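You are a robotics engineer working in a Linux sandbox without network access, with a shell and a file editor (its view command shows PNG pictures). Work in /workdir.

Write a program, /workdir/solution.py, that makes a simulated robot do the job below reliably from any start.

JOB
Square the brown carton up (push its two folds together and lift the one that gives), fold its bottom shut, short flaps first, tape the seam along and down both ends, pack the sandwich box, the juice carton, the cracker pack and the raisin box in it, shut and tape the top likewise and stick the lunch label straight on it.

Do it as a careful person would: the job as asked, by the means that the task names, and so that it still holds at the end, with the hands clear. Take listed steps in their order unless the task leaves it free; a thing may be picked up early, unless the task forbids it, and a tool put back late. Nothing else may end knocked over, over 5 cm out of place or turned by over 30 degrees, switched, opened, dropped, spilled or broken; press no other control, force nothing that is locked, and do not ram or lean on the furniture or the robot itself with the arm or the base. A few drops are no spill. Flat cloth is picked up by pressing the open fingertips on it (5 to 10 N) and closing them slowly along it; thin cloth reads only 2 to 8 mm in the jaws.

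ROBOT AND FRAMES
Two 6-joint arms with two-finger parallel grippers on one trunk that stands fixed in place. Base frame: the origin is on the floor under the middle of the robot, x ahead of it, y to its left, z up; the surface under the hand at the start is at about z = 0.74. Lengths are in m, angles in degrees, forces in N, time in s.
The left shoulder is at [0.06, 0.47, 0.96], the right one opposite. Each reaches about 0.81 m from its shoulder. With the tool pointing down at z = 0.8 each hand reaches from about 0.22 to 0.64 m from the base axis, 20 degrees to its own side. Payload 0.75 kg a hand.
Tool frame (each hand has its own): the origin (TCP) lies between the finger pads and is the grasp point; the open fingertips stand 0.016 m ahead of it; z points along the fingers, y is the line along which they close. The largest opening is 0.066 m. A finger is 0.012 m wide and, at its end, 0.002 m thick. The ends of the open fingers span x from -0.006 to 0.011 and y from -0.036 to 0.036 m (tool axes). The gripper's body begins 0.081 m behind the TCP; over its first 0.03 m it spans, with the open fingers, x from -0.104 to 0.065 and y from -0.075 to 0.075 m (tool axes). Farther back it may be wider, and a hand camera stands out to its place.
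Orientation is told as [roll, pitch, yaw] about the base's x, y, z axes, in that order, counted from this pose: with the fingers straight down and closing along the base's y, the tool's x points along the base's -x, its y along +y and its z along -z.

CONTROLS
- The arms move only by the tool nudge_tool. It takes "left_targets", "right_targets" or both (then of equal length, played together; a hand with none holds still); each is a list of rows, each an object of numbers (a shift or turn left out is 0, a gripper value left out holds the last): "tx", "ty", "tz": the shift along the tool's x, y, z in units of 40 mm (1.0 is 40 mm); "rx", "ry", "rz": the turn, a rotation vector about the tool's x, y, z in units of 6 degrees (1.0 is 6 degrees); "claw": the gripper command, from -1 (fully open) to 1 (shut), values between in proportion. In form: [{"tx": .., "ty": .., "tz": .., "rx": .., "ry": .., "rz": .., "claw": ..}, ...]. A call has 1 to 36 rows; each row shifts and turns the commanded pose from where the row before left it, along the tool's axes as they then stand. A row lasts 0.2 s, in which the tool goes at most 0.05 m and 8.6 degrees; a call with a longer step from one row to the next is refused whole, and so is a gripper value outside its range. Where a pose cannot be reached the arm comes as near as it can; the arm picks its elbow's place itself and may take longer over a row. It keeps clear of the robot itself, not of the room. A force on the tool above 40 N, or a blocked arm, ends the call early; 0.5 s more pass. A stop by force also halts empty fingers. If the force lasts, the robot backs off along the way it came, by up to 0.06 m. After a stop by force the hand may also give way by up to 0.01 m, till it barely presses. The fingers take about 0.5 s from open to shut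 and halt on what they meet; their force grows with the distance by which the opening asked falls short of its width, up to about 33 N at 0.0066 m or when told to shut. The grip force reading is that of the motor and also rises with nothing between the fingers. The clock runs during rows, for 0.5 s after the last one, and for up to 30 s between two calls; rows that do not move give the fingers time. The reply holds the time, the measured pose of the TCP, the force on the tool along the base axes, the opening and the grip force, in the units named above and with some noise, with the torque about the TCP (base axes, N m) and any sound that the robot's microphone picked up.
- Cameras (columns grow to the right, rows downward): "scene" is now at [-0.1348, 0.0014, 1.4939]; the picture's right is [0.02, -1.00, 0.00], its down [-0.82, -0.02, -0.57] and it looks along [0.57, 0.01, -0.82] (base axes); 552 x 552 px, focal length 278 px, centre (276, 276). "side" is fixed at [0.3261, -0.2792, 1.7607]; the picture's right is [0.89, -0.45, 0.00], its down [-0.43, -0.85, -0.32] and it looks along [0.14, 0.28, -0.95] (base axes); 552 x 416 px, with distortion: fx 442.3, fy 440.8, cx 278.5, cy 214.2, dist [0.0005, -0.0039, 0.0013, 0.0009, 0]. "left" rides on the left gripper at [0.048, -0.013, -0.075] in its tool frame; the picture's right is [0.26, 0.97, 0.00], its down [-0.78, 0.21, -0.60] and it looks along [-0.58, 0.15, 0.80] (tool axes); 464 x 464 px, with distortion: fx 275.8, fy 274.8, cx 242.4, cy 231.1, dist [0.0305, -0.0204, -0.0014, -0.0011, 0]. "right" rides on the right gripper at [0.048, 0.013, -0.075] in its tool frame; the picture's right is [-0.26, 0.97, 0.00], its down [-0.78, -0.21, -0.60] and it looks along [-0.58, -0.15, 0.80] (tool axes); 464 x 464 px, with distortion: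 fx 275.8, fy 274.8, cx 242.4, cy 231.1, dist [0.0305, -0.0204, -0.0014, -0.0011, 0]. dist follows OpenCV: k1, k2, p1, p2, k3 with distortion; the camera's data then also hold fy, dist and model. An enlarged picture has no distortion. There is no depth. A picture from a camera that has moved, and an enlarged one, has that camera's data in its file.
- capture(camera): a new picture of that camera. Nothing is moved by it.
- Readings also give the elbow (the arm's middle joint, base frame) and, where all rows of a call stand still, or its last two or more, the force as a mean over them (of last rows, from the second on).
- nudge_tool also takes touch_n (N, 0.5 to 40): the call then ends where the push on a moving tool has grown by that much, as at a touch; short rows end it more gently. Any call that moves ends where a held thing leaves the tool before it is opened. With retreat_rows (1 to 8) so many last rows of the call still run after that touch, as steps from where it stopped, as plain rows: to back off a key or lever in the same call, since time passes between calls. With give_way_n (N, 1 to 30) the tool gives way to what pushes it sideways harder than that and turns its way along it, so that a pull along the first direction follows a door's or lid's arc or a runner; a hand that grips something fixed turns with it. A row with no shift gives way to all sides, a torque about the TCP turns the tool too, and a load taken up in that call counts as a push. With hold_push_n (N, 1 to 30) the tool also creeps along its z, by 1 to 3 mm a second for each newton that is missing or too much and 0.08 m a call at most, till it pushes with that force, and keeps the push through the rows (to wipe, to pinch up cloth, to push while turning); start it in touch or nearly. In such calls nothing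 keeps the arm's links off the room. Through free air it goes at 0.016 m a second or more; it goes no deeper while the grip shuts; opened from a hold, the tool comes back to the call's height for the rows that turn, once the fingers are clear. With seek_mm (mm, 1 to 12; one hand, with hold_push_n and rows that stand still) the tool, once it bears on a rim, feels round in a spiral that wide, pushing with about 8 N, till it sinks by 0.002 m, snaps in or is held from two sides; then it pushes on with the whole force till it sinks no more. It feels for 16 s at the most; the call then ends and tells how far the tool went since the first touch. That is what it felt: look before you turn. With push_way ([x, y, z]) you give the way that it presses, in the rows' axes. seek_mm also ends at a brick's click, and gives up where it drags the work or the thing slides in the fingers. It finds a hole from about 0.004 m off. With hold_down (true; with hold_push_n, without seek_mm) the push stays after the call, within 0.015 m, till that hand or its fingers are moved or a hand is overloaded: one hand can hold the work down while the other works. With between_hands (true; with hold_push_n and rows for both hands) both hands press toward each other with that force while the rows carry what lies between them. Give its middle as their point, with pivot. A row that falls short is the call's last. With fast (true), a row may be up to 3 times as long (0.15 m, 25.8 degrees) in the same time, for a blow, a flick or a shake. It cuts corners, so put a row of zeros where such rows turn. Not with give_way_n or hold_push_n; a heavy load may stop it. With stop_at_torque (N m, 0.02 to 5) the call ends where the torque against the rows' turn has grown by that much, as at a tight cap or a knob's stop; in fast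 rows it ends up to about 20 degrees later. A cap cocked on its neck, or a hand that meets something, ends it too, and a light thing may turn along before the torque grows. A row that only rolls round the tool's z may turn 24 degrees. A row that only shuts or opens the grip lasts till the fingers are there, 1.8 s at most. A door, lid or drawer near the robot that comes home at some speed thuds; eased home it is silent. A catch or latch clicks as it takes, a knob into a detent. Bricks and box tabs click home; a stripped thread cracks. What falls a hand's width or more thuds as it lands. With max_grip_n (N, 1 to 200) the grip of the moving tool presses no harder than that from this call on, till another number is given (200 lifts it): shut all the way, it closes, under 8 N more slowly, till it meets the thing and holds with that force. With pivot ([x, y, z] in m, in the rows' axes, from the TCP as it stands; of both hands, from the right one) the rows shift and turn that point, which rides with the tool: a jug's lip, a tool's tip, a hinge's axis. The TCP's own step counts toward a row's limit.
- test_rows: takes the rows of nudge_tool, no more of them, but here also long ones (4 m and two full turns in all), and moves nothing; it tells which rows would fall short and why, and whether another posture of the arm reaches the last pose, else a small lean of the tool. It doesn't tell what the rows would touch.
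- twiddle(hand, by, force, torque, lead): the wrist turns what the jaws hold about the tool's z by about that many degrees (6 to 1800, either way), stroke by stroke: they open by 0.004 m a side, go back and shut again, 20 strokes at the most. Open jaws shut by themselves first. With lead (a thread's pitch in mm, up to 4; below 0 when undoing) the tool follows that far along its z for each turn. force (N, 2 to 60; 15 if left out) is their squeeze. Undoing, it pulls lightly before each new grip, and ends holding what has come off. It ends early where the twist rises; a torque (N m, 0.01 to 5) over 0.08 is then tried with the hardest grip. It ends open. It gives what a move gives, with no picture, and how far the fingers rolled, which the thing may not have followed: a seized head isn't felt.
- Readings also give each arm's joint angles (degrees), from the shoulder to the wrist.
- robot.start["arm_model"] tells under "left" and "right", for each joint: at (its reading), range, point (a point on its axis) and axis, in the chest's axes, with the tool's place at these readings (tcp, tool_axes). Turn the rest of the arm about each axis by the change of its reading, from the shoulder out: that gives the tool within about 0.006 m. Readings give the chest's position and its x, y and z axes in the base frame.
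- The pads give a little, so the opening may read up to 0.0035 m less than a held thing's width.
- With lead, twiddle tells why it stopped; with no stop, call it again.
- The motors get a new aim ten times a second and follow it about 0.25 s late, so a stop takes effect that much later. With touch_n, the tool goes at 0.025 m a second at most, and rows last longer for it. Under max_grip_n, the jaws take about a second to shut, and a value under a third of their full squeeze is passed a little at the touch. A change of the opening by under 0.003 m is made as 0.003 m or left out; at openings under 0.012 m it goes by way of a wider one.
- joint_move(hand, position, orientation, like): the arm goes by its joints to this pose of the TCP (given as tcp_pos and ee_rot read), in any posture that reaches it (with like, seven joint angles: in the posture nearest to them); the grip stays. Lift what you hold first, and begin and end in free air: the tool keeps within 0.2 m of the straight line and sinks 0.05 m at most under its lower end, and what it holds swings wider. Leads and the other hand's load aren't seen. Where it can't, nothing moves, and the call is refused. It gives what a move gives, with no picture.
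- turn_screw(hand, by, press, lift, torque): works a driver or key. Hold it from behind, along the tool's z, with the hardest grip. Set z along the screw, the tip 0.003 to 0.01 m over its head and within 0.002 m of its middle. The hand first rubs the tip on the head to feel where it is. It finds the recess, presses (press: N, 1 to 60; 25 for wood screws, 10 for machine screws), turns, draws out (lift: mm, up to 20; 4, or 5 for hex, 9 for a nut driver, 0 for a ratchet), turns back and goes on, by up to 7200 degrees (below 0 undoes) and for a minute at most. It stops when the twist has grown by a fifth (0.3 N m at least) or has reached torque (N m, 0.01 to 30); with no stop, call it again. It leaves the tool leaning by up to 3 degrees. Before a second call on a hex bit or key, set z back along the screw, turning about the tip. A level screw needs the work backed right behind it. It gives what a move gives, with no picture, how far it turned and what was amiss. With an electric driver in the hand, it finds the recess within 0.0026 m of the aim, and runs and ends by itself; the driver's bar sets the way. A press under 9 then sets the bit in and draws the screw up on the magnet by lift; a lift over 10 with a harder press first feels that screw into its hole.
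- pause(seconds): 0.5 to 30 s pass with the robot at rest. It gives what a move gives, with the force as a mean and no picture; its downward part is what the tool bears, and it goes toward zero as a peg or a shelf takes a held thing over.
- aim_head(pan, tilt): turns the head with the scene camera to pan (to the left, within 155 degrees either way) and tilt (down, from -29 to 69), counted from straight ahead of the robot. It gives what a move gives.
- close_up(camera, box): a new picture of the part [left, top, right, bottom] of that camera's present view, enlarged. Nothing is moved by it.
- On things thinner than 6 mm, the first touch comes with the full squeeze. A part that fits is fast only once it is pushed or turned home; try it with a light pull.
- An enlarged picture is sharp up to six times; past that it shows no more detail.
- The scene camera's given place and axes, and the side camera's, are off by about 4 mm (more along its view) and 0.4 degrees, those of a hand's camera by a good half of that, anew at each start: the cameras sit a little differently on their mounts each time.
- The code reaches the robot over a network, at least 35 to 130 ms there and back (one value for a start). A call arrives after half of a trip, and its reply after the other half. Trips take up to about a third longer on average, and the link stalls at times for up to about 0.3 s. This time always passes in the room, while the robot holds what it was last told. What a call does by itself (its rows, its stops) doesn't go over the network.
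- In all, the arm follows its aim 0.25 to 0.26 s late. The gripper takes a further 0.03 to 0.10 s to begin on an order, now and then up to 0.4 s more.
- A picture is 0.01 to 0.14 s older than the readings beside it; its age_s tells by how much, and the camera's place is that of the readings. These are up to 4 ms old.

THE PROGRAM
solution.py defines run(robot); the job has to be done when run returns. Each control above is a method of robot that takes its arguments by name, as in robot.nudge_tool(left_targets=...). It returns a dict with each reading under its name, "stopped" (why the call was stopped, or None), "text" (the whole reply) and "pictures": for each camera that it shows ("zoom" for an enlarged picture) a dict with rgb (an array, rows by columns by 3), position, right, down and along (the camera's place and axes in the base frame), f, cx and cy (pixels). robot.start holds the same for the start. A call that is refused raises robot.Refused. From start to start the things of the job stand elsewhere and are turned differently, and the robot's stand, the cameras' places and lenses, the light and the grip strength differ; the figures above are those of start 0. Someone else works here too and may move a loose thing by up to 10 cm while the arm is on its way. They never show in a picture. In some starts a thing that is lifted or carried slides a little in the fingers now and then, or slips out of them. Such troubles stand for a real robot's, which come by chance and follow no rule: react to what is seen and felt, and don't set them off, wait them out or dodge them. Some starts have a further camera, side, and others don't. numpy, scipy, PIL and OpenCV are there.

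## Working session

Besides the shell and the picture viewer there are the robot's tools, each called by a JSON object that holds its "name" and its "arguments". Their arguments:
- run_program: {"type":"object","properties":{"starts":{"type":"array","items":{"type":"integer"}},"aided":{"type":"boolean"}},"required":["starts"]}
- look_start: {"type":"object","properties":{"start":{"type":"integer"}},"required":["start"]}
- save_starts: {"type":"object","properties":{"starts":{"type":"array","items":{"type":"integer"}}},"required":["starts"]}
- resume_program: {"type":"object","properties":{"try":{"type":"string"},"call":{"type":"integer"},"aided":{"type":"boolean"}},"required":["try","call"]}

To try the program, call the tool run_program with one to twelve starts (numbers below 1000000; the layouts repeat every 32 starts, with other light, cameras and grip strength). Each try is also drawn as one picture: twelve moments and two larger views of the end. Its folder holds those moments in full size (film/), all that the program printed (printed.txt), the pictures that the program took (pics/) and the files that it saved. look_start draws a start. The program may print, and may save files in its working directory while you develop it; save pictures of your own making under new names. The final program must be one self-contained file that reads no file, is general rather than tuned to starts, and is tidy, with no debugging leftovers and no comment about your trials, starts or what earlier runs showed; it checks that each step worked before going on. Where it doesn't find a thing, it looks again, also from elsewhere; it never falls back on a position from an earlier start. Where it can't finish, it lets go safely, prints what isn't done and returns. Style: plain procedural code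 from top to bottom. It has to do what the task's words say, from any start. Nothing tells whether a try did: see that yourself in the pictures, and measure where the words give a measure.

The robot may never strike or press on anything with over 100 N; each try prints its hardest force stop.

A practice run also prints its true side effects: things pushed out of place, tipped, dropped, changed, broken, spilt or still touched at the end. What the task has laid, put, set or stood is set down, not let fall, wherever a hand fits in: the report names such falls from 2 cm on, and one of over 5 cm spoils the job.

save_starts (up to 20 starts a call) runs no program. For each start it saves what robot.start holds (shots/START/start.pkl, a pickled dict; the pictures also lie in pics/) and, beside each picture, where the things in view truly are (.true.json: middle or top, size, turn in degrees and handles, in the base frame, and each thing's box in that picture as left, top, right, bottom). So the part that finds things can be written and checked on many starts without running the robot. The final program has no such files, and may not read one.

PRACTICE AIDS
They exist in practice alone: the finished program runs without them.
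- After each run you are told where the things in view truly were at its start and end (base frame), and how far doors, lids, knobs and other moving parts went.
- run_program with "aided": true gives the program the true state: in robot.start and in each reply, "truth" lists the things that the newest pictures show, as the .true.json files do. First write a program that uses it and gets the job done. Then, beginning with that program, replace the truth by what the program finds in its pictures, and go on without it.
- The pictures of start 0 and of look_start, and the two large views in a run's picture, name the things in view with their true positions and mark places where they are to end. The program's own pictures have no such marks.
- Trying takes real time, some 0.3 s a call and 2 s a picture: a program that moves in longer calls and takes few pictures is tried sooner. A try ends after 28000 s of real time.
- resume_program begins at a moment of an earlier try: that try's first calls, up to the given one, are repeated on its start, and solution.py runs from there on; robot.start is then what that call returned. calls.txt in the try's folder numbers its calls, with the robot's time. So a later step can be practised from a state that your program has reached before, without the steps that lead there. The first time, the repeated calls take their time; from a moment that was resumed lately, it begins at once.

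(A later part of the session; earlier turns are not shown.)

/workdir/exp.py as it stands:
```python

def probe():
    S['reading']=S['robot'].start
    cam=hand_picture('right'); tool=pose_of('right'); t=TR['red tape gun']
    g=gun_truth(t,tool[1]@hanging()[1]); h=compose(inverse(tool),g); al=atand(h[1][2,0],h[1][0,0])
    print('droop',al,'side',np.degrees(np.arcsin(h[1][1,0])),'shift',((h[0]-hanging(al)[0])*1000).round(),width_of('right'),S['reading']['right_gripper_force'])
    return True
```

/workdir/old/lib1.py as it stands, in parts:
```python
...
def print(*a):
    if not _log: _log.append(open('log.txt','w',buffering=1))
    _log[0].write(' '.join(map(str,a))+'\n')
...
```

View /workdir/v/a.png

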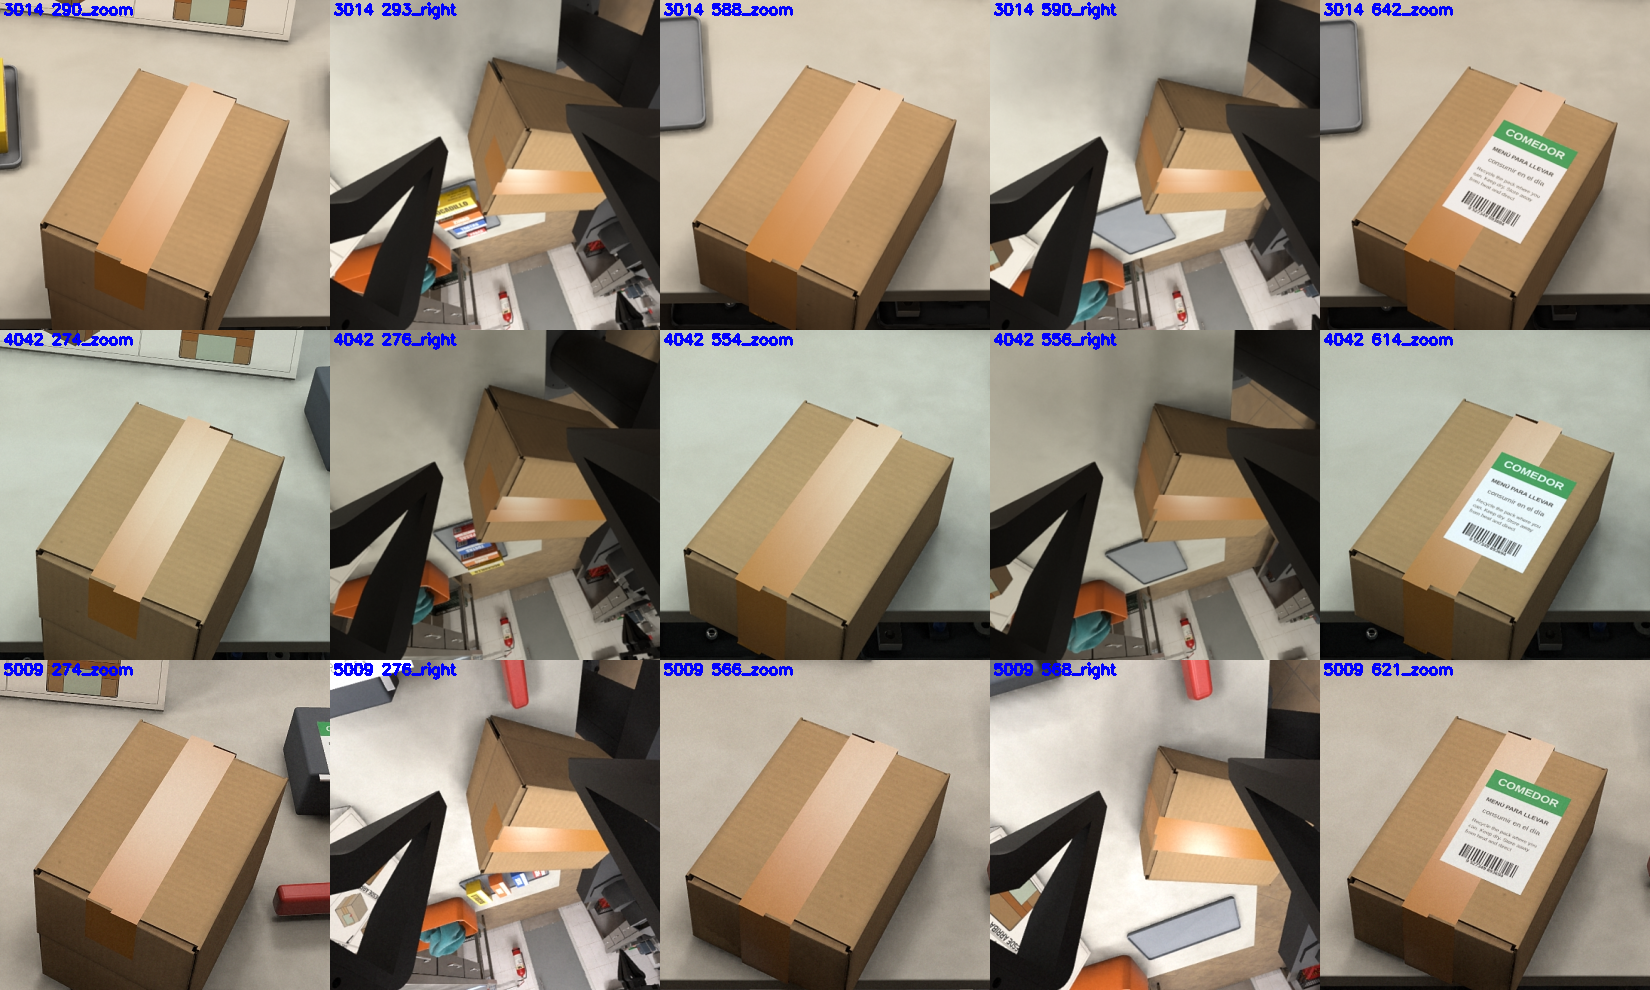

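View /workdir/v/b.png

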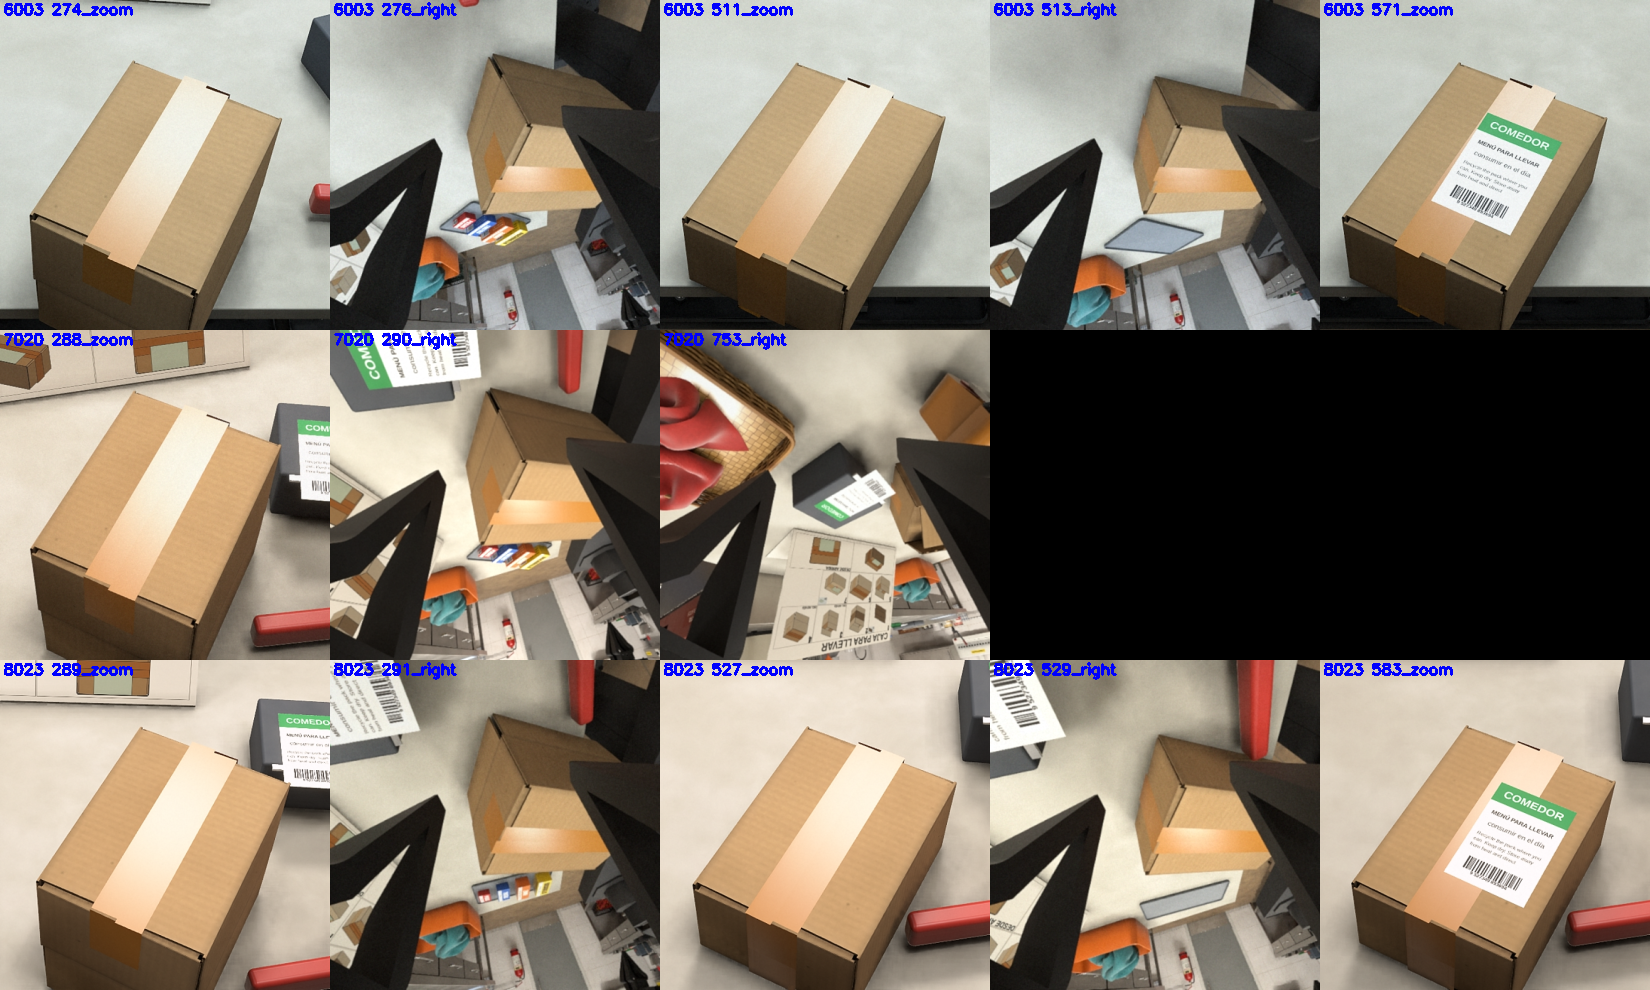

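```bash
cd /workdir && ls runs/112_start1004/pics | grep png | sort -n | tail -22 | tr '\n' ' '; python3 - <<'EOF'
import cv2,numpy as np,glob,os
L=[('2021',283,285),('28',275,277),('29',291,293),('30',274,277),('31',302,304)]
ims=[]
def get(s,n):
    p=glob.glob('runs/112_start%s/pics/%d_*.png'%(s,n))[0]
    im=cv2.imread(p); k=300/max(im.shape[:2]); im=cv2.resize(im,None,fx=k,fy=k,interpolation=cv2.INTER_AREA)
    c=np.zeros((300,300,3),np.uint8); c[:im.shape[0],:im.shape[1]]=im[:300,:300]
    cv2.putText(c,'%s %d'%(s,n),(3,14),0,.5,(255,0,0),2); return c
pics=sorted((os.path.basename(p) for p in glob.glob('runs/112_start1004/pics/*.png')),key=lambda n:int(n.split('_')[0]))
r=[int(n.split('_')[0]) for n in pics if 'right' in n and 525<int(n.split('_')[0])<545]
print(r)
i=[k for k,n in enumerate(pics) if n.startswith('%d_'%r[-1])][0]
L.append(('1004',int(pics[i-1].split('_')[0]),r[-1]))
cv2.imwrite('v/a.png',np.vstack([np.hstack([get(s,a) for s,a,b in L]),np.hstack([get(s,b) for s,a,b in L])]))
EOF
cat mk.sh; cat dev.py
```

```text
474_zoom.png 475_zoom.png 478_right.png 486_zoom.png 488_zoom.png 491_zoom.png 493_right.png 525_right.png 533_zoom.png 534_zoom.png 536_right.png 538_zoom.png 539_zoom.png 540_zoom.png 541_zoom.png 542_zoom.png 547_right.png 553_zoom.png 565_zoom.png 566_zoom.png 589_zoom.png 590_zoom.png [536]
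#!/bin/bash
# mk.sh 'python settings' [exp.py] : dev build
cd /workdir; cat src/[0-8]*.py dev.py $2 > solution.py; echo "$1" >> solution.py; python3 -m py_compile solution.py && echo built


# ---- development helpers
import pickle, json, time, traceback, warnings, os
warnings.filterwarnings('ignore')
np.set_printoptions(precision=3, suppress=True, linewidth=200)
class Abort(Exception): pass
TIMING=False; PATIENCE=100
_log=[]; TR={}; RESUME=None; UNTIL=None; WATCH=('down','laid')
def note(*a):
    if not _log: _log.append(open('log.txt','w',buffering=1))
    _log[0].write(f"[{S.get('n',0)}] "+' '.join(f'{v:.3f}' if isinstance(v,(float,np.floating)) else str(v) for v in a)+'\n')
_call=call
def call(name,**k):
    S['n']=S.get('n',0)+1
    t0=time.time(); c0=S['reading'].get('clock',0)
    try: r=_call(name,**k)
    except Trouble:
        if time.time()-t0>200: note('SLOW broken',name); raise Abort()
        raise
    dt,ds=time.time()-t0,r.get('clock',c0)-c0
    if TIMING: note('   ',name,f'real {dt:.1f} sim {ds:.1f}')
    if dt>45 and dt>20*ds:
        note('SLOW',name,round(dt),round(ds,1)); S['slow']=S.get('slow',0)+dt
        if S['slow']>PATIENCE: raise Abort()
    _truth(r)
    if r.get('stopped'): note('STOP',r['stopped'][:130])
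    for line in r.get('text','').split('\n'):
        if 'out of reach' in line or 'sound' in line or 'heard' in line or 'microphone' in line: note(line[:150])
    if name in('nudge_tool','pause','joint_move'): S.setdefault('rec',[]).append((S['n'],dict(S['sent']),dict(S['aim']),{k:v for k,v in r.items() if k not in('text','pictures','truth')}))
    for c,p in (r.get('pictures') or {}).items():
        if name in('close_up','capture'): S.setdefault('pics',{})[S['n']]=(dict({k:v for k,v in p.items() if k!='rgb'},cam=c),r.get('truth'),{h:read_joints(h) for h in HANDS})
    return r
def _truth(r):
    t=r.get('truth')
    if t:
        for x in (t['things'] if isinstance(t,dict) else t): TR[x['name'].replace('brown carton ','')]=dict(x,n=S.get('n',0))
def st(*hs):
    for h in hs or HANDS:
        p,R=pose_of(h); a=aim_of(h)
        note(f" {h[0]} p{p.round(3)} d{((p-a[0])*1000).round(1)} a{norm(rotvec(R.T@a[1])):.1f} F{force_on(h)} w{width_of(h)} q{np.round(read_joints(h)).astype(int)}")
def tr():
    if 'brown carton' not in TR: return ''
    c=TR['brown carton']; n=max(x['n'] for x in TR.values())
    s=' '.join(f"{''.join(w[0] for w in k.split())}={t['now']:.0f}" for k,t in sorted(TR.items()) if 'now' in t and t['n']>=n and abs(t['now'])>0.9 and k not in('back wall',))
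    m=(vec(*c['centre'])+TR['back wall']['centre'])/2 if 'back wall' in TR else vec(*c['centre'])
    return f"| m{m} y{c.get('yaw')} t{c.get('tilt')} {s}"
def watch(tag):
    if WATCH is True or tag in WATCH:
        head_picture(vec(*S['carton'][:2],0.84),0.22); note(' ',tag,tr(),'F',force_on('left').round(),force_on('right').round())
def seen(cam,fits):
    fits=sorted(fits,key=lambda f:-f[0]); l,stance,x=fits[0]; rival=[round(l-f[0]) for f in fits if f[1]!=stance][:1]
    note('seen',stance,x[:2],x[2:].round().astype(int),round(mismatch(cam,carton_shape(stance,x)),2),*rival,tr())
def gun_truth(t,Rguess):
    c=vec(*t['centre']); d=unit(vec(*t['handles'][0])-c); zg=Rguess[:,2]; zg=unit(zg-d*(zg@d)); d0=unit(vec(-0.093,-0.017,0))
    return c,np.column_stack([d,np.cross(zg,d),zg])@np.column_stack([d0,np.cross(Z,d0),Z]).T
def wg(tag):
    if not(WATCH is True or tag in WATCH): return
    head_picture(vec(*S['carton'][:2],0.9),0.3); t=TR['red tape gun']; tool=pose_of('right'); g=gun_truth(t,tool[1]@hanging()[1]); h=compose(inverse(tool),g)
    f=TR['brown carton']; R=rz(wrap(f['yaw']+28,180)-28); m=vec(*f['centre']); m=m+R[:,1]*0.077*np.sign((vec(*S['carton'][:2],0)-m)@R[:,1]); gc=compose(inverse((m+LID*Z,R)),g)
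    note(f" {tag} roller {(placed(gc,ROLLER)*1000).round()} lean {atand(gc[1][0,0],-gc[1][2,0]):.0f} skew {np.degrees(np.arcsin(gc[1][1,0])):.0f} al {atand(h[1][2,0],h[1][0,0]):.0f} side {np.degrees(np.arcsin(h[1][1,0])):.0f} F {(force_on('right')@R).round()} m {m[:2]}")
def seen_gun(pose):
    g=TR.get('red tape gun')
    if g: note('  gun err',((pose[0]-g['centre'])*1000).round(),'tilt',g['tilt'],round(90-np.degrees(np.arccos(abs(pose[1][2,0])))))
_see_to=see_to
def see_to(f,*a):
    k=S['job']=S.get('job',-1)+1
    if UNTIL is not None and k>=UNTIL: raise Trouble('until')
    pickle.dump(({n:v for n,v in S.items() if n not in('robot','rec','pics')},TR),open(f'ck{k}.pkl','wb'))
    note(f"== {k} {f.__name__} {' '.join(v for v in a if isinstance(v,str))} t={S['reading'].get('clock',0):.0f} cpu={time.process_time():.0f}")
    _see_to(f,*a)
_begin=begin
def begin(robot):
    _begin(robot)
    if RESUME:
        s,t=pickle.load(open(f'/workdir/runs/{RESUME[0]}/ck{RESUME[1]}.pkl','rb')); S.update(s); S.setdefault('without',{}); S.setdefault('done',[]); S.setdefault('doubts',[]); S.setdefault('drags',0); S.setdefault('misses',0); TR.update(t); S['job']-=1
        del JOB[:RESUME[1]]
_run=run
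def run(robot):
    try: _run(robot)
    except Abort: note('abort')
    except Exception: note(traceback.format_exc()[-900:])
    note(f"== end t={S['reading'].get('clock',0):.0f} cpu={time.process_time():.0f}")
    pickle.dump((S.get('rec'),S.get('pics'),(S['head'],S['offset'],S['mount'])),open('rec.pkl','wb'))
_withdraw=withdraw
def withdraw():
    if UNTIL is None or S['job']<UNTIL: _withdraw()
def lab():
    t=TR.get('lunch label'); f=TR['brown carton']; R=rz(wrap(f['yaw']+28,180)-28); m=vec(*f['centre']); m=m+R[:,1]*0.077*np.sign((vec(*S['carton'][:2],0)-m)@R[:,1])
    return f"label {(((vec(*t['centre'])-m)@R)*1000).round()} yaw {wrap(t['yaw']+90-f['yaw'],180)} {t.get('tilt')} {t.get('foot_top_z')} n{t['n']}" if t else ''
_watch=watch
def watch(tag):
    _watch(tag)
    if tag=='laid': note(lab())
def sway(carton,x):
    gun=compose(pose_of('right'),compose(hanging(x[0]),(vec(x[1]+0.009,0,-x[2]-0.003),np.eye(3)))); g2=compose(pose_of('right'),hanging(x[0]))
    note('sway',(placed(compose(inverse(carton),gun),ROLLER)*1000).round(),(placed(compose(inverse(carton),g2),ROLLER)*1000).round()[1])
```

View /workdir/v/a.png

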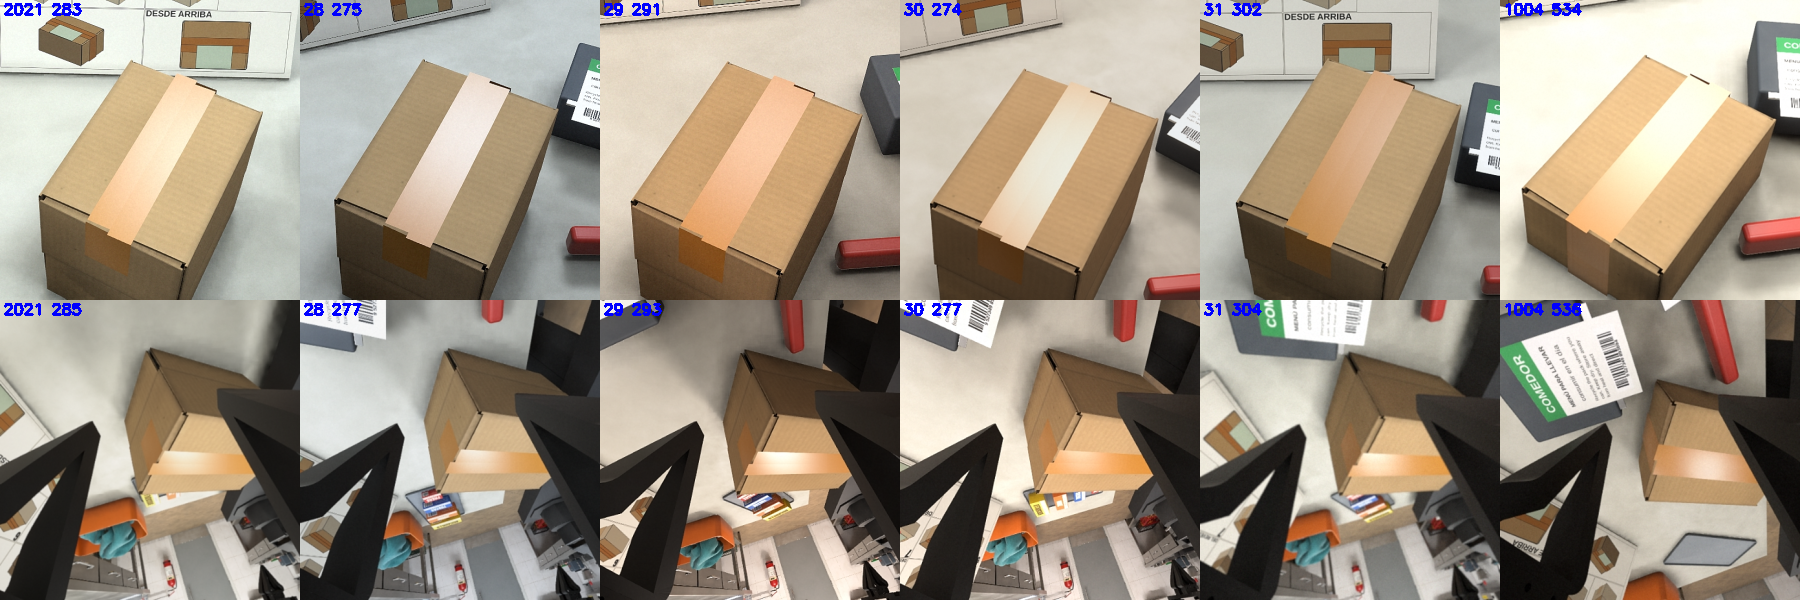

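```bash
cd /workdir && cat src/00_base.py
```

```text
"""Square up, tape, pack, shut and label a lunch carton with two arms."""
from contextlib import suppress
from itertools import product

import cv2
import numpy as np
from scipy.ndimage import map_coordinates
from scipy.spatial.transform import Rotation

X, Y, Z = np.eye(3)
TABLE = 0.74
HANDS = ("left", "right")
SIDE = {"left": -1, "right": 1}
S = {}  # what the program knows: readings, commands, calibration


class Trouble(Exception):
    """A step cannot be done."""


MISHAPS = (Trouble, ValueError, IndexError, cv2.error)  # a picture that makes no sense can upset the arithmetic


# ---------------------------------------------------------------- geometry

def sind(a):
    return np.sin(np.radians(a))


def cosd(a):
    return np.cos(np.radians(a))


def atand(y, x):
    return np.degrees(np.arctan2(y, x))


def wrap(a, period=360):
    return (a + period / 2) % period - period / 2


def norm(v):
    return float(np.linalg.norm(v))


def unit(v):
    return np.asarray(v, float) / norm(v)


def vec(*v):
    return np.array(v, float)


def rx(a):
    c, s = cosd(a), sind(a)
    return np.array([[1, 0, 0], [0, c, -s], [0, s, c]])


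def ry(a):
    c, s = cosd(a), sind(a)
    return np.array([[c, 0, s], [0, 1, 0], [-s, 0, c]])


def rz(a):
    c, s = cosd(a), sind(a)
    return np.array([[c, -s, 0], [s, c, 0], [0, 0, 1]])


def turn(vector):
    return Rotation.from_rotvec(vector, degrees=True).as_matrix()


def rotvec(R):
    return Rotation.from_matrix(R).as_rotvec(degrees=True)


def heading(azimuth, tilt=90):
    """A direction at this azimuth, tilted this far from straight down."""
    return vec(cosd(azimuth) * sind(tilt), sind(azimuth) * sind(tilt), -cosd(tilt))


def axes(z, x=None, y=None):
    """Tool axes with the fingers along z, and x or y as near as can be to the given one."""
    z = unit(z)
    if y is not None:
        x = np.cross(y, z)
    x = unit(x - z * np.dot(x, z))
    return np.column_stack([x, np.cross(z, x), z])


def tip_at(point, R):
    """The tool pose that has the fingertips at this point."""
    return point - 0.016 * R[:, 2], R


def blend(a, b, t):
    return a[0] + (b[0] - a[0]) * t, a[1] @ turn(rotvec(a[1].T @ b[1]) * t)


def compose(a, b):
    return a[0] + a[1] @ b[0], a[1] @ b[1]


def inverse(a):
    return -a[1].T @ a[0], a[1].T


def shifted(pose, by):
    return pose[0] + by, pose[1]


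# -------------------------------------------------------------- kinematics

DOWN = np.diag([-1.0, 1.0, -1.0])
Q_LOW = vec(-175, -104, 2, -175, -105, -175)
Q_HIGH = vec(175, 70, 178, 175, 126, 175)
UPPER_ARM = vec(0.05955, 0, 0.3)
FOREARM, HAND = 0.3, 0.1997
SAG = vec(0, 0.11, 0.09, 0.5, 0.2, 0.5)  # degrees per N m of the arm's own weight
GIVE = vec(0.76, 0.22, 0.24, 0.65, 0.2, 5.5)  # degrees per N m from outside
FRICTION = vec(0.08, 0.66, 0.4, 0.14, 0.18, 0.12)  # degrees by which a moving joint trails


def shoulder(hand):
    return vec(0.06, -0.47 * SIDE[hand], 0.96)


def bearing(hand, point):
    d = point - shoulder(hand)
    return atand(d[1], d[0])


def links(hand, q):
    """The joints' axes and places, and the tool's pose."""
    s = SIDE[hand]
    waist = rz(s * q[0])
    upper = waist @ ry(q[1])
    fore = upper @ ry(q[2])
    fork = fore @ rz(s * q[3])
    R = fork @ ry(q[4]) @ rz(s * q[5])
    top = shoulder(hand)
    elbow = top + upper @ UPPER_ARM
    wrist = elbow + FOREARM * fore[:, 2]
    axis = np.array([s * Z, waist[:, 1], waist[:, 1], s * fore[:, 2], fork[:, 1], s * R[:, 2]])
    return axis, np.array([top, top, elbow, wrist, wrist, wrist]), (wrist + HAND * R[:, 2], R)


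def forward(hand, q):
    return links(hand, q)[2]


def arm_angles(hand, wrist):
    """The first three joint angles that put the wrist here, or as near as the arm reaches."""
    d, upper = wrist - shoulder(hand), norm(UPPER_ARM)
    c = np.clip((d @ d - upper ** 2 - FOREARM ** 2) / (2 * upper * FOREARM), -1, 1)
    bend, crook = np.degrees(np.arccos(c)), atand(UPPER_ARM[0], UPPER_ARM[2])
    lift = atand(np.hypot(d[0], d[1]), d[2]) - atand(FOREARM * sind(bend), upper + FOREARM * c) - crook
    return vec(SIDE[hand] * atand(d[1], d[0]), lift, bend + crook)


def postures(hand, pose, margin=0.0):
    """The sets of joint angles that reach this pose."""
    s, wrist = SIDE[hand], pose[0] - HAND * pose[1][:, 2]
    if norm(wrist - shoulder(hand)) > norm(UPPER_ARM) + FOREARM:
        return []
    arm = arm_angles(hand, wrist)
    M = (rz(s * arm[0]) @ ry(arm[1] + arm[2])).T @ pose[1]
    pitch = np.degrees(np.arccos(np.clip(M[2, 2], -1, 1)))
    both = [vec(*arm, s * atand(f * M[1, 2], f * M[0, 2]), f * pitch, s * atand(f * M[2, 1], -f * M[2, 0])) for f in (1, -1)]
    return [q for q in both if np.all(q > Q_LOW + margin) and np.all(q < Q_HIGH - margin)]


def nearest_posture(hand, pose, like):
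    found = postures(hand, pose)
    if not found:
        raise Trouble(f"the {hand} hand cannot reach {np.round(pose[0], 3)}")
    return min(found, key=lambda q: np.abs(q - like).sum())


def ease(hand, poses, pitch=1):
    """The posture from which the arm best follows these poses, and how many degrees it has to spare.

    A wrist that is pitched to the same side as `pitch` is preferred.
    """
    best = (None, -90)
    for first in postures(hand, poses[0]):
        way = [first]
        for pose in poses[1:]:
            way += sorted(postures(hand, pose), key=lambda q: np.abs(q - way[-1]).sum())[:1]
        if len(way) == len(poses):
            way = np.array(way)
            jump = np.abs(np.diff(way, axis=0)).max(initial=0)
            spare = min((way - Q_LOW).min(), (Q_HIGH - way).min(), (way[:, 4] * np.sign(first[4])).min() - 10, way[:, 2].min() - 20, 70 - jump)
            spare = min(spare, 25 if first[4] * pitch > 0 else 18) - np.abs(way[:, [3, 5]]).mean() / 20
            best = max(best, (first, spare), key=lambda b: b[1])
    return best


def droop(hand, q):
    """How far the joints give way under the arm's weight and its load."""
    axis, at, (p, R) = links(hand, q)
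    top, elbow, wrist = at[1], at[2], at[3]
    masses = [(1, 0.8, top + 0.75 * (elbow - top)), (2, 1.11, elbow + 0.49 * (wrist - elbow)),
              (4, 0.53, wrist + 0.058 * R[:, 2]), (5, 0.59, wrist + R @ vec(-0.024, 0, 0.112))]
    torque = np.zeros(6)
    for last, mass, centre in masses:
        torque[:last + 1] += (np.cross(centre - at, -9.81 * mass * Z) * axis).sum(1)[:last + 1]
    mass, centre = S["load"][hand]
    outside = np.cross(p + R @ centre - at, -9.81 * mass * Z) - np.cross(p + R @ S["point"][hand] - at, S["push"][hand])
    return SAG * torque + GIVE * (outside * axis).sum(1)


# ------------------------------------------------------------------ motion

def call(name, **arguments):
    try:
        reply = getattr(S["robot"], name)(**arguments)
    except S["robot"].Refused as refusal:
        raise stop(str(refusal))
    if "left_tcp_pos" in reply:
        S["reading"] = reply
    return reply


def read_joints(hand):
    return np.delete(S["reading"][hand + "_joint angles"], 2)


def read_pose(hand):
    r = S["reading"]
    return np.array(r[hand + "_tcp_pos"]), Rotation.from_euler("xyz", r[hand + "_ee_rot"], degrees=True).as_matrix() @ DOWN


def corrected(hand, q, pose, offset):
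    """A pose as read, put right by the offsets of the joints."""
    return compose(compose(forward(hand, q + offset), inverse(forward(hand, q))), pose)


def pose_of(hand):
    """Where the tool truly is."""
    return corrected(hand, read_joints(hand), read_pose(hand), S["offset"][hand])


def aim_of(hand):
    """Where the tool was last meant to be."""
    return forward(hand, S["aim"][hand])


def width_of(hand):
    return S["reading"][hand + "_gripper_width"]


def force_on(hand):
    return np.array(S["reading"][hand + "_ft_force"])


def begin(robot):
    S.clear()
    S.update(robot=robot, reading=robot.start, aim={}, sent={}, lean={}, load={}, push={}, point={}, order={}, lost={},
             offset={}, mount={}, head=np.zeros(6), things={}, at={}, held={}, holding=None, without={}, drags=0, misses=0, done=[], doubts=[])
    for hand in HANDS:
        S["offset"][hand], S["mount"][hand] = np.zeros(6), np.zeros(6)
        S["load"][hand], S["point"][hand] = (0.0, np.zeros(3)), 0.016 * Z
        take_stock(hand)


def take_stock(hand):
    """Start afresh from where the arm has come to rest."""
    S["aim"][hand] = read_joints(hand) + S["offset"][hand]
    S["sent"][hand], S["lean"][hand], S["push"][hand] = read_pose(hand), np.zeros(6), np.zeros(3)
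    S["order"][hand], S["lost"][hand] = read_joints(hand), True


def command_for(hand, q):
    """The joint command that brings the arm truly to q, against sag and friction."""
    order = q - S["offset"][hand] - droop(hand, q)
    S["lean"][hand] = np.clip(S["lean"][hand] + (order - S["order"][hand]) / 0.15, -1, 1)
    S["aim"][hand], S["order"][hand] = q, order
    return np.clip(order + FRICTION * S["lean"][hand], Q_LOW + 0.2, Q_HIGH - 0.2)


def swing(hand, q):
    """Go by the joints; this also tells the arm its command anew after a stop."""
    order = command_for(hand, q)
    p, R = forward(hand, order)
    angles = Rotation.from_matrix(R @ DOWN).as_euler("xyz", degrees=True)
    reply = call("joint_move", hand=hand, position=p.tolist(), orientation=angles.tolist(),
                 like=np.insert(order, 2, 0).tolist())
    S["sent"][hand], S["lost"][hand] = (p, R), False
    if reply["stopped"]:
        raise stop(reply["stopped"])


def stop(why):
    for hand in HANDS:
        take_stock(hand)
        if "left the tool" in why:
            let_go(hand)
    return Trouble(f"a move was cut short ({why.split(';')[0]})")


def wake(hand):
    if S["lost"][hand]:
        with suppress(Trouble):
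            swing(hand, S["aim"][hand])


def row_count(a, b, speed, spin):
    return int(np.ceil(max(norm(b[0] - a[0]) / speed, norm(rotvec(a[1].T @ b[1])) / spin) / 0.2 - 1e-6))


def move(left=None, right=None, speed=0.12, spin=32, rest=0, grip=None, push=None, least=1, **options):
    """Take one hand or both through these poses on straight lines, pushing with the given forces."""
    ways = {h: [w] if isinstance(w, tuple) else list(w) for h, w in zip(HANDS, (left, right)) if w is not None}
    for h in ways:
        wake(h)
    steps = {h: [] for h in ways}
    last = {h: aim_of(h) for h in ways}
    for goals in zip(*ways.values()):
        n = max([least] + [row_count(last[h], g, speed, spin) for h, g in zip(ways, goals)])
        for h, g in zip(ways, goals):
            steps[h] += [blend(last[h], g, (k + 1) / n) for k in range(n)]
            last[h] = g
    joints, orders = {}, {}
    for h in ways:
        joints[h] = [S["aim"][h]]
        for pose in steps[h]:
            joints[h].append(nearest_posture(h, pose, joints[h][-1]))
    for h in ways:
        orders[h] = []
        pushes = np.linspace(S["push"][h], (push or {}).get(h, S["push"][h]), len(joints[h]))
        for q, S["push"][h] in zip(joints[h][1:], pushes[1:]):
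            orders[h].append(forward(h, command_for(h, q)))
        orders[h] += orders[h][-1:] * rest
    play(orders, grip or {}, options)


def play(orders, grip, options):
    lines = {h: [S["sent"][h]] for h in orders}
    for goals in zip(*orders.values()):
        n = max([1] + [row_count(lines[h][-1], g, 0.24, 42) for h, g in zip(orders, goals)])
        for h, g in zip(orders, goals):
            lines[h] += [blend(lines[h][-1], g, (k + 1) / n) for k in range(n)]
    total = len(next(iter(lines.values()))) - 1
    for first in range(0, total, 36):
        parts = {h: line[first:first + 37] for h, line in lines.items()}
        targets = {h + "_targets": [as_row(a, b, grip.get(h)) for a, b in zip(part, part[1:])] for h, part in parts.items()}
        reply = call("nudge_tool", **targets, **options)
        if reply["stopped"] or "out of reach" in reply["text"]:
            raise stop(reply["stopped"] or "out of reach")
        for h, part in parts.items():
            S["sent"][h] = part[-1]


def as_row(a, b, opening):
    units = np.r_[a[1].T @ (b[0] - a[0]) / 0.04, rotvec(a[1].T @ b[1]) / 6]
    row = dict(zip(("tx", "ty", "tz", "rx", "ry", "rz"), units.tolist()))
    if opening is not None:
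        row["claw"] = float(np.clip(1 - 2 * opening / 0.066, -1, 1))
    return row


def go(hand, way, grip=None, push=None, **options):
    move(**{hand: way}, grip=None if grip is None else {hand: grip}, push=None if push is None else {hand: push}, **options)


def step(hand, by, **options):
    go(hand, shifted(aim_of(hand), by), **options)


def check_free(hand, limit):
    """Make sure that nothing has held this hand up on its way down."""
    if (pose_of(hand)[0] - aim_of(hand)[0])[2] > limit:
        raise Trouble(f"the {hand} hand has met something")


def jaws(hand, opening, rows=3, **options):
    """Open or shut the fingers to this width; returns the width they have come to."""
    reply = call("nudge_tool", **{hand + "_targets": [as_row(S["sent"][hand], S["sent"][hand], opening)] * rows}, **options)
    if reply["stopped"]:
        raise stop(reply["stopped"])
    return width_of(hand)


# ------------------------------------------------------ ways through free air

CORNERS = np.array([[i, j, k] for i in (0, 1) for j in (0, 1) for k in (0, 1)], float)
GRIPPER = np.vstack([np.linspace(a, b, 4) * (1, s, 1) for s in (-1, 1) for a, b in (
    ((0, 0, 16), (20, 20, -50)), ((0, 36, 16), (20, 55, -50)), ((0, 36, 16), (-20, 55, -50)), ((20, 76, -74), (20, 10, -74)),
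    ((-20, 76, -74), (-20, 10, -74)), ((20, 76, -98), (-20, 76, -98)), ((65, 24, -70), (65, 24, -90)),
    ((-50, 22, -110), (-104, 22, -96)), ((-113, 22, -120), (-60, 22, -137)), ((35, 35, -110), (35, 35, -205)),
    ((-35, 35, -110), (-35, 35, -205)))]) / 1000
HAND_BOXES = np.array([((0, 0, -30), (20, 50, 46)), ((0, 0, -86), (20, 76, 12)), ((-24, 0, -103), (89, 24, 34)), ((0, 0, -155), (35, 35, 50))]) / 1000
FURNITURE = [((vec(0, 0, TABLE - 1), np.eye(3)), vec(2, 2, 1))]
DECK = vec(0.19, 0, 0.835)  # the front edge of the robot's deck
BODY = [((vec(*middle), np.eye(3)), vec(*half)) for middle, half in (  # the robot's deck, its mast and the feet of its arms
    (DECK - (1, 0, 1), (1, 2, 1)), ((-0.2, 0, 1.2), (0.08, 0.06, 0.4)),
    ((0.06, -0.47, 0.83), (0.11, 0.09, 0.085)), ((0.06, 0.47, 0.83), (0.11, 0.09, 0.085)))]
HOME = {h: vec(0.22, -0.42 * SIDE[h], 1.24) for h in HANDS}  # a place for the wrist that is clear of everything


def placed(pose, points):
    return pose[0] + points @ pose[1].T


def lattice(low, high, spacing=0.03):
    """Points all over a box."""
    lines = [np.unique(np.linspace(a, b, int((b - a) / spacing) + 2)) for a, b in zip(low, high)]
    return np.stack(np.meshgrid(*lines), -1).reshape(-1, 3)


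def footprint(x, half):
    """Points all over a rectangle, deep enough in the table to tell how far it overlaps a thing."""
    return placed((vec(x[0], x[1], TABLE - 0.1), rz(x[2])), lattice((-half[0], -half[1], 0), (*half, 0), 0.014))


def mark(name, pose, low, high):
    """Note a box that the arms have to keep clear of, in the axes of this pose; it reaches down to the floor."""
    low = (*low[:2], -TABLE)
    S["things"][name] = (compose(pose, (np.add(low, high) / 2, np.eye(3))), np.subtract(high, low) / 2)


def take_up(hand, name, points, load=(0.0, np.zeros(3))):
    """Note that this hand holds a thing that takes up these points in the tool's axes."""
    S["holding"], S["held"], S["load"][hand], S["taken at"] = name, {hand: points}, load, aim_of(hand)
    S["things"].pop(name, None)


def let_go(hand):
    S["holding"], S["held"], S["load"][hand] = None, {}, (0.0, np.zeros(3))


def gap_to(points, boxes):
    """The least distance of the points from these boxes, each given by its pose and half sides."""
    middles, turns, halves = (np.array(part) for part in zip(*[(p, R, half) for (p, R), half in boxes]))
    out = np.abs((points - middles[:, None]) @ turns) - halves[:, None]
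    return (np.linalg.norm(np.maximum(out, 0), axis=2) + np.minimum(out.max(2), 0)).min()


def arm_boxes(hand):
    _, at, (p, R) = links(hand, S["aim"][hand])
    forearm = ((at[2] + at[3]) / 2, axes(at[3] - at[2], x=Z)), vec(0.035, 0.035, 0.17)
    return [((p + R @ middle, R), half) for middle, half in HAND_BOXES] + [forearm]


def obstacles(hand):
    """The boxes that this hand keeps clear of: the room, the robot's body and its other arm."""
    return FURNITURE + BODY + list(S["things"].values()) + arm_boxes(HANDS[hand == "left"])


def clearance(hand, q, boxes):
    _, at, pose = links(hand, q)
    forearm = np.linspace(at[2], at[3], 5) - 0.035 * Z
    return gap_to(np.vstack([placed(pose, GRIPPER), placed(pose, S["held"].get(hand, GRIPPER[:1])), forearm]), boxes)


def wrist_of(hand, q):
    return links(hand, q)[1][3]


def leg(hand, a, b):
    """Postures on the way from a to b, the wrist on a straight line and its joints turning evenly."""
    first, last = wrist_of(hand, a), wrist_of(hand, b)
    count = int(max(np.abs(b - a).max() / 7, norm(last - first) / 0.035)) + 1
    return [np.r_[arm_angles(hand, first + (last - first) * t), (a + (b - a) * t)[3:]] for t in np.arange(1, count + 1) / count]


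def route(hand, start, end):
    """The shortest chain of legs that keeps clear of the things, by way of raised postures where needed."""
    stops, boxes = [start, end], obstacles(hand)
    for q in (start, end):
        out = [wrist_of(hand, q) - shoulder(hand) + up * Z for up in (0.06, 0.12, 0.2)]
        wrists = [shoulder(hand) + d * min(1, 0.53 / norm(d)) for d in out] + [HOME[hand]]
        stops += [np.r_[arm_angles(hand, w), q[3:]] for w in wrists]
    gaps = [clearance(hand, q, boxes) for q in stops]
    queue, done = [(0, 0, [])], set()
    while True:
        queue.sort(key=lambda entry: entry[0])
        cost, at, legs = queue.pop(0)
        if at == 1:
            return legs
        if at in done:
            continue
        done.add(at)
        for to in set(range(len(stops))) - done:
            way = leg(hand, stops[at], stops[to])
            need = min(0.03, gaps[at] - 0.003 if at == 0 else 1, gaps[to] - 0.003 if to == 1 else 1)
            short = max(0, need - min(clearance(hand, q, boxes) for q in way))
            queue.append((cost + len(way) + 2 + 10000 * short, to, legs + way))


def travel(hand, end, grip=None):
    """Go through free air to this posture; the wrist passes its stretched posture only at home, by its joints."""
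    wake(hand)
    S["push"][hand] = np.zeros(3)
    if S["aim"][hand][4] * end[4] < 0:
        before, after = (np.r_[arm_angles(hand, HOME[hand]), 0, s * 22 * np.sign(end[4]), end[5]] for s in (-1, 1))
        travel(hand, before, grip)
        swing(hand, after)
    play({hand: [forward(hand, command_for(hand, q)) for q in route(hand, S["aim"][hand], end)]}, {hand: grip}, {})
    if norm(pose_of(hand)[0] - aim_of(hand)[0]) > 0.008:
        note("TROUBLE astray", hand, pose_of(hand)[0] - aim_of(hand)[0])
        swing(hand, end)


def approach(hand, poses, grip=None):
    """Travel to the first of these poses, in the posture from which the arm best follows the rest."""
    q = ease(hand, poses, S["aim"][hand][4])[0]
    if q is None:
        raise Trouble(f"the {hand} hand cannot reach {np.round(poses[-1][0], 3)}")
    travel(hand, q, grip)


def park(*hands):
    for hand in hands:
        home = np.r_[arm_angles(hand, HOME[hand]), 0, 100, 0]
        if np.abs(S["aim"][hand] - home).max() > 5:
            travel(hand, home)


def lack(room, wanted):
    """A penalty for having less room than wanted; it grows steeply where hardly any is left."""
    return (max(0.0, wanted - room) ** 2 + 100 * max(0.0, 0.3 * wanted - room) ** 2) * 1e4


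def crowding(points, wanted=0.02, but=("carton",)):
    """A penalty for points that come near the things, but for those named."""
    return lack(gap_to(points, [box for name, box in S["things"].items() if name not in but]), wanted)


def strain(hand, poses, but=("carton",)):
    """A penalty for poses at the limits of the arm, or with little room round the hand."""
    stretch = max(norm(p - HAND * R[:, 2] - shoulder(hand)) for p, R in poses)
    points = np.vstack([placed(pose, GRIPPER) for pose in poses])
    room = crowding(points, 0.02, but) + lack(gap_to(points, BODY), 0.02)
    return lack(0.575 - stretch, 0.05) + lack(ease(hand, poses)[1] / 1000, 0.005) + room
```

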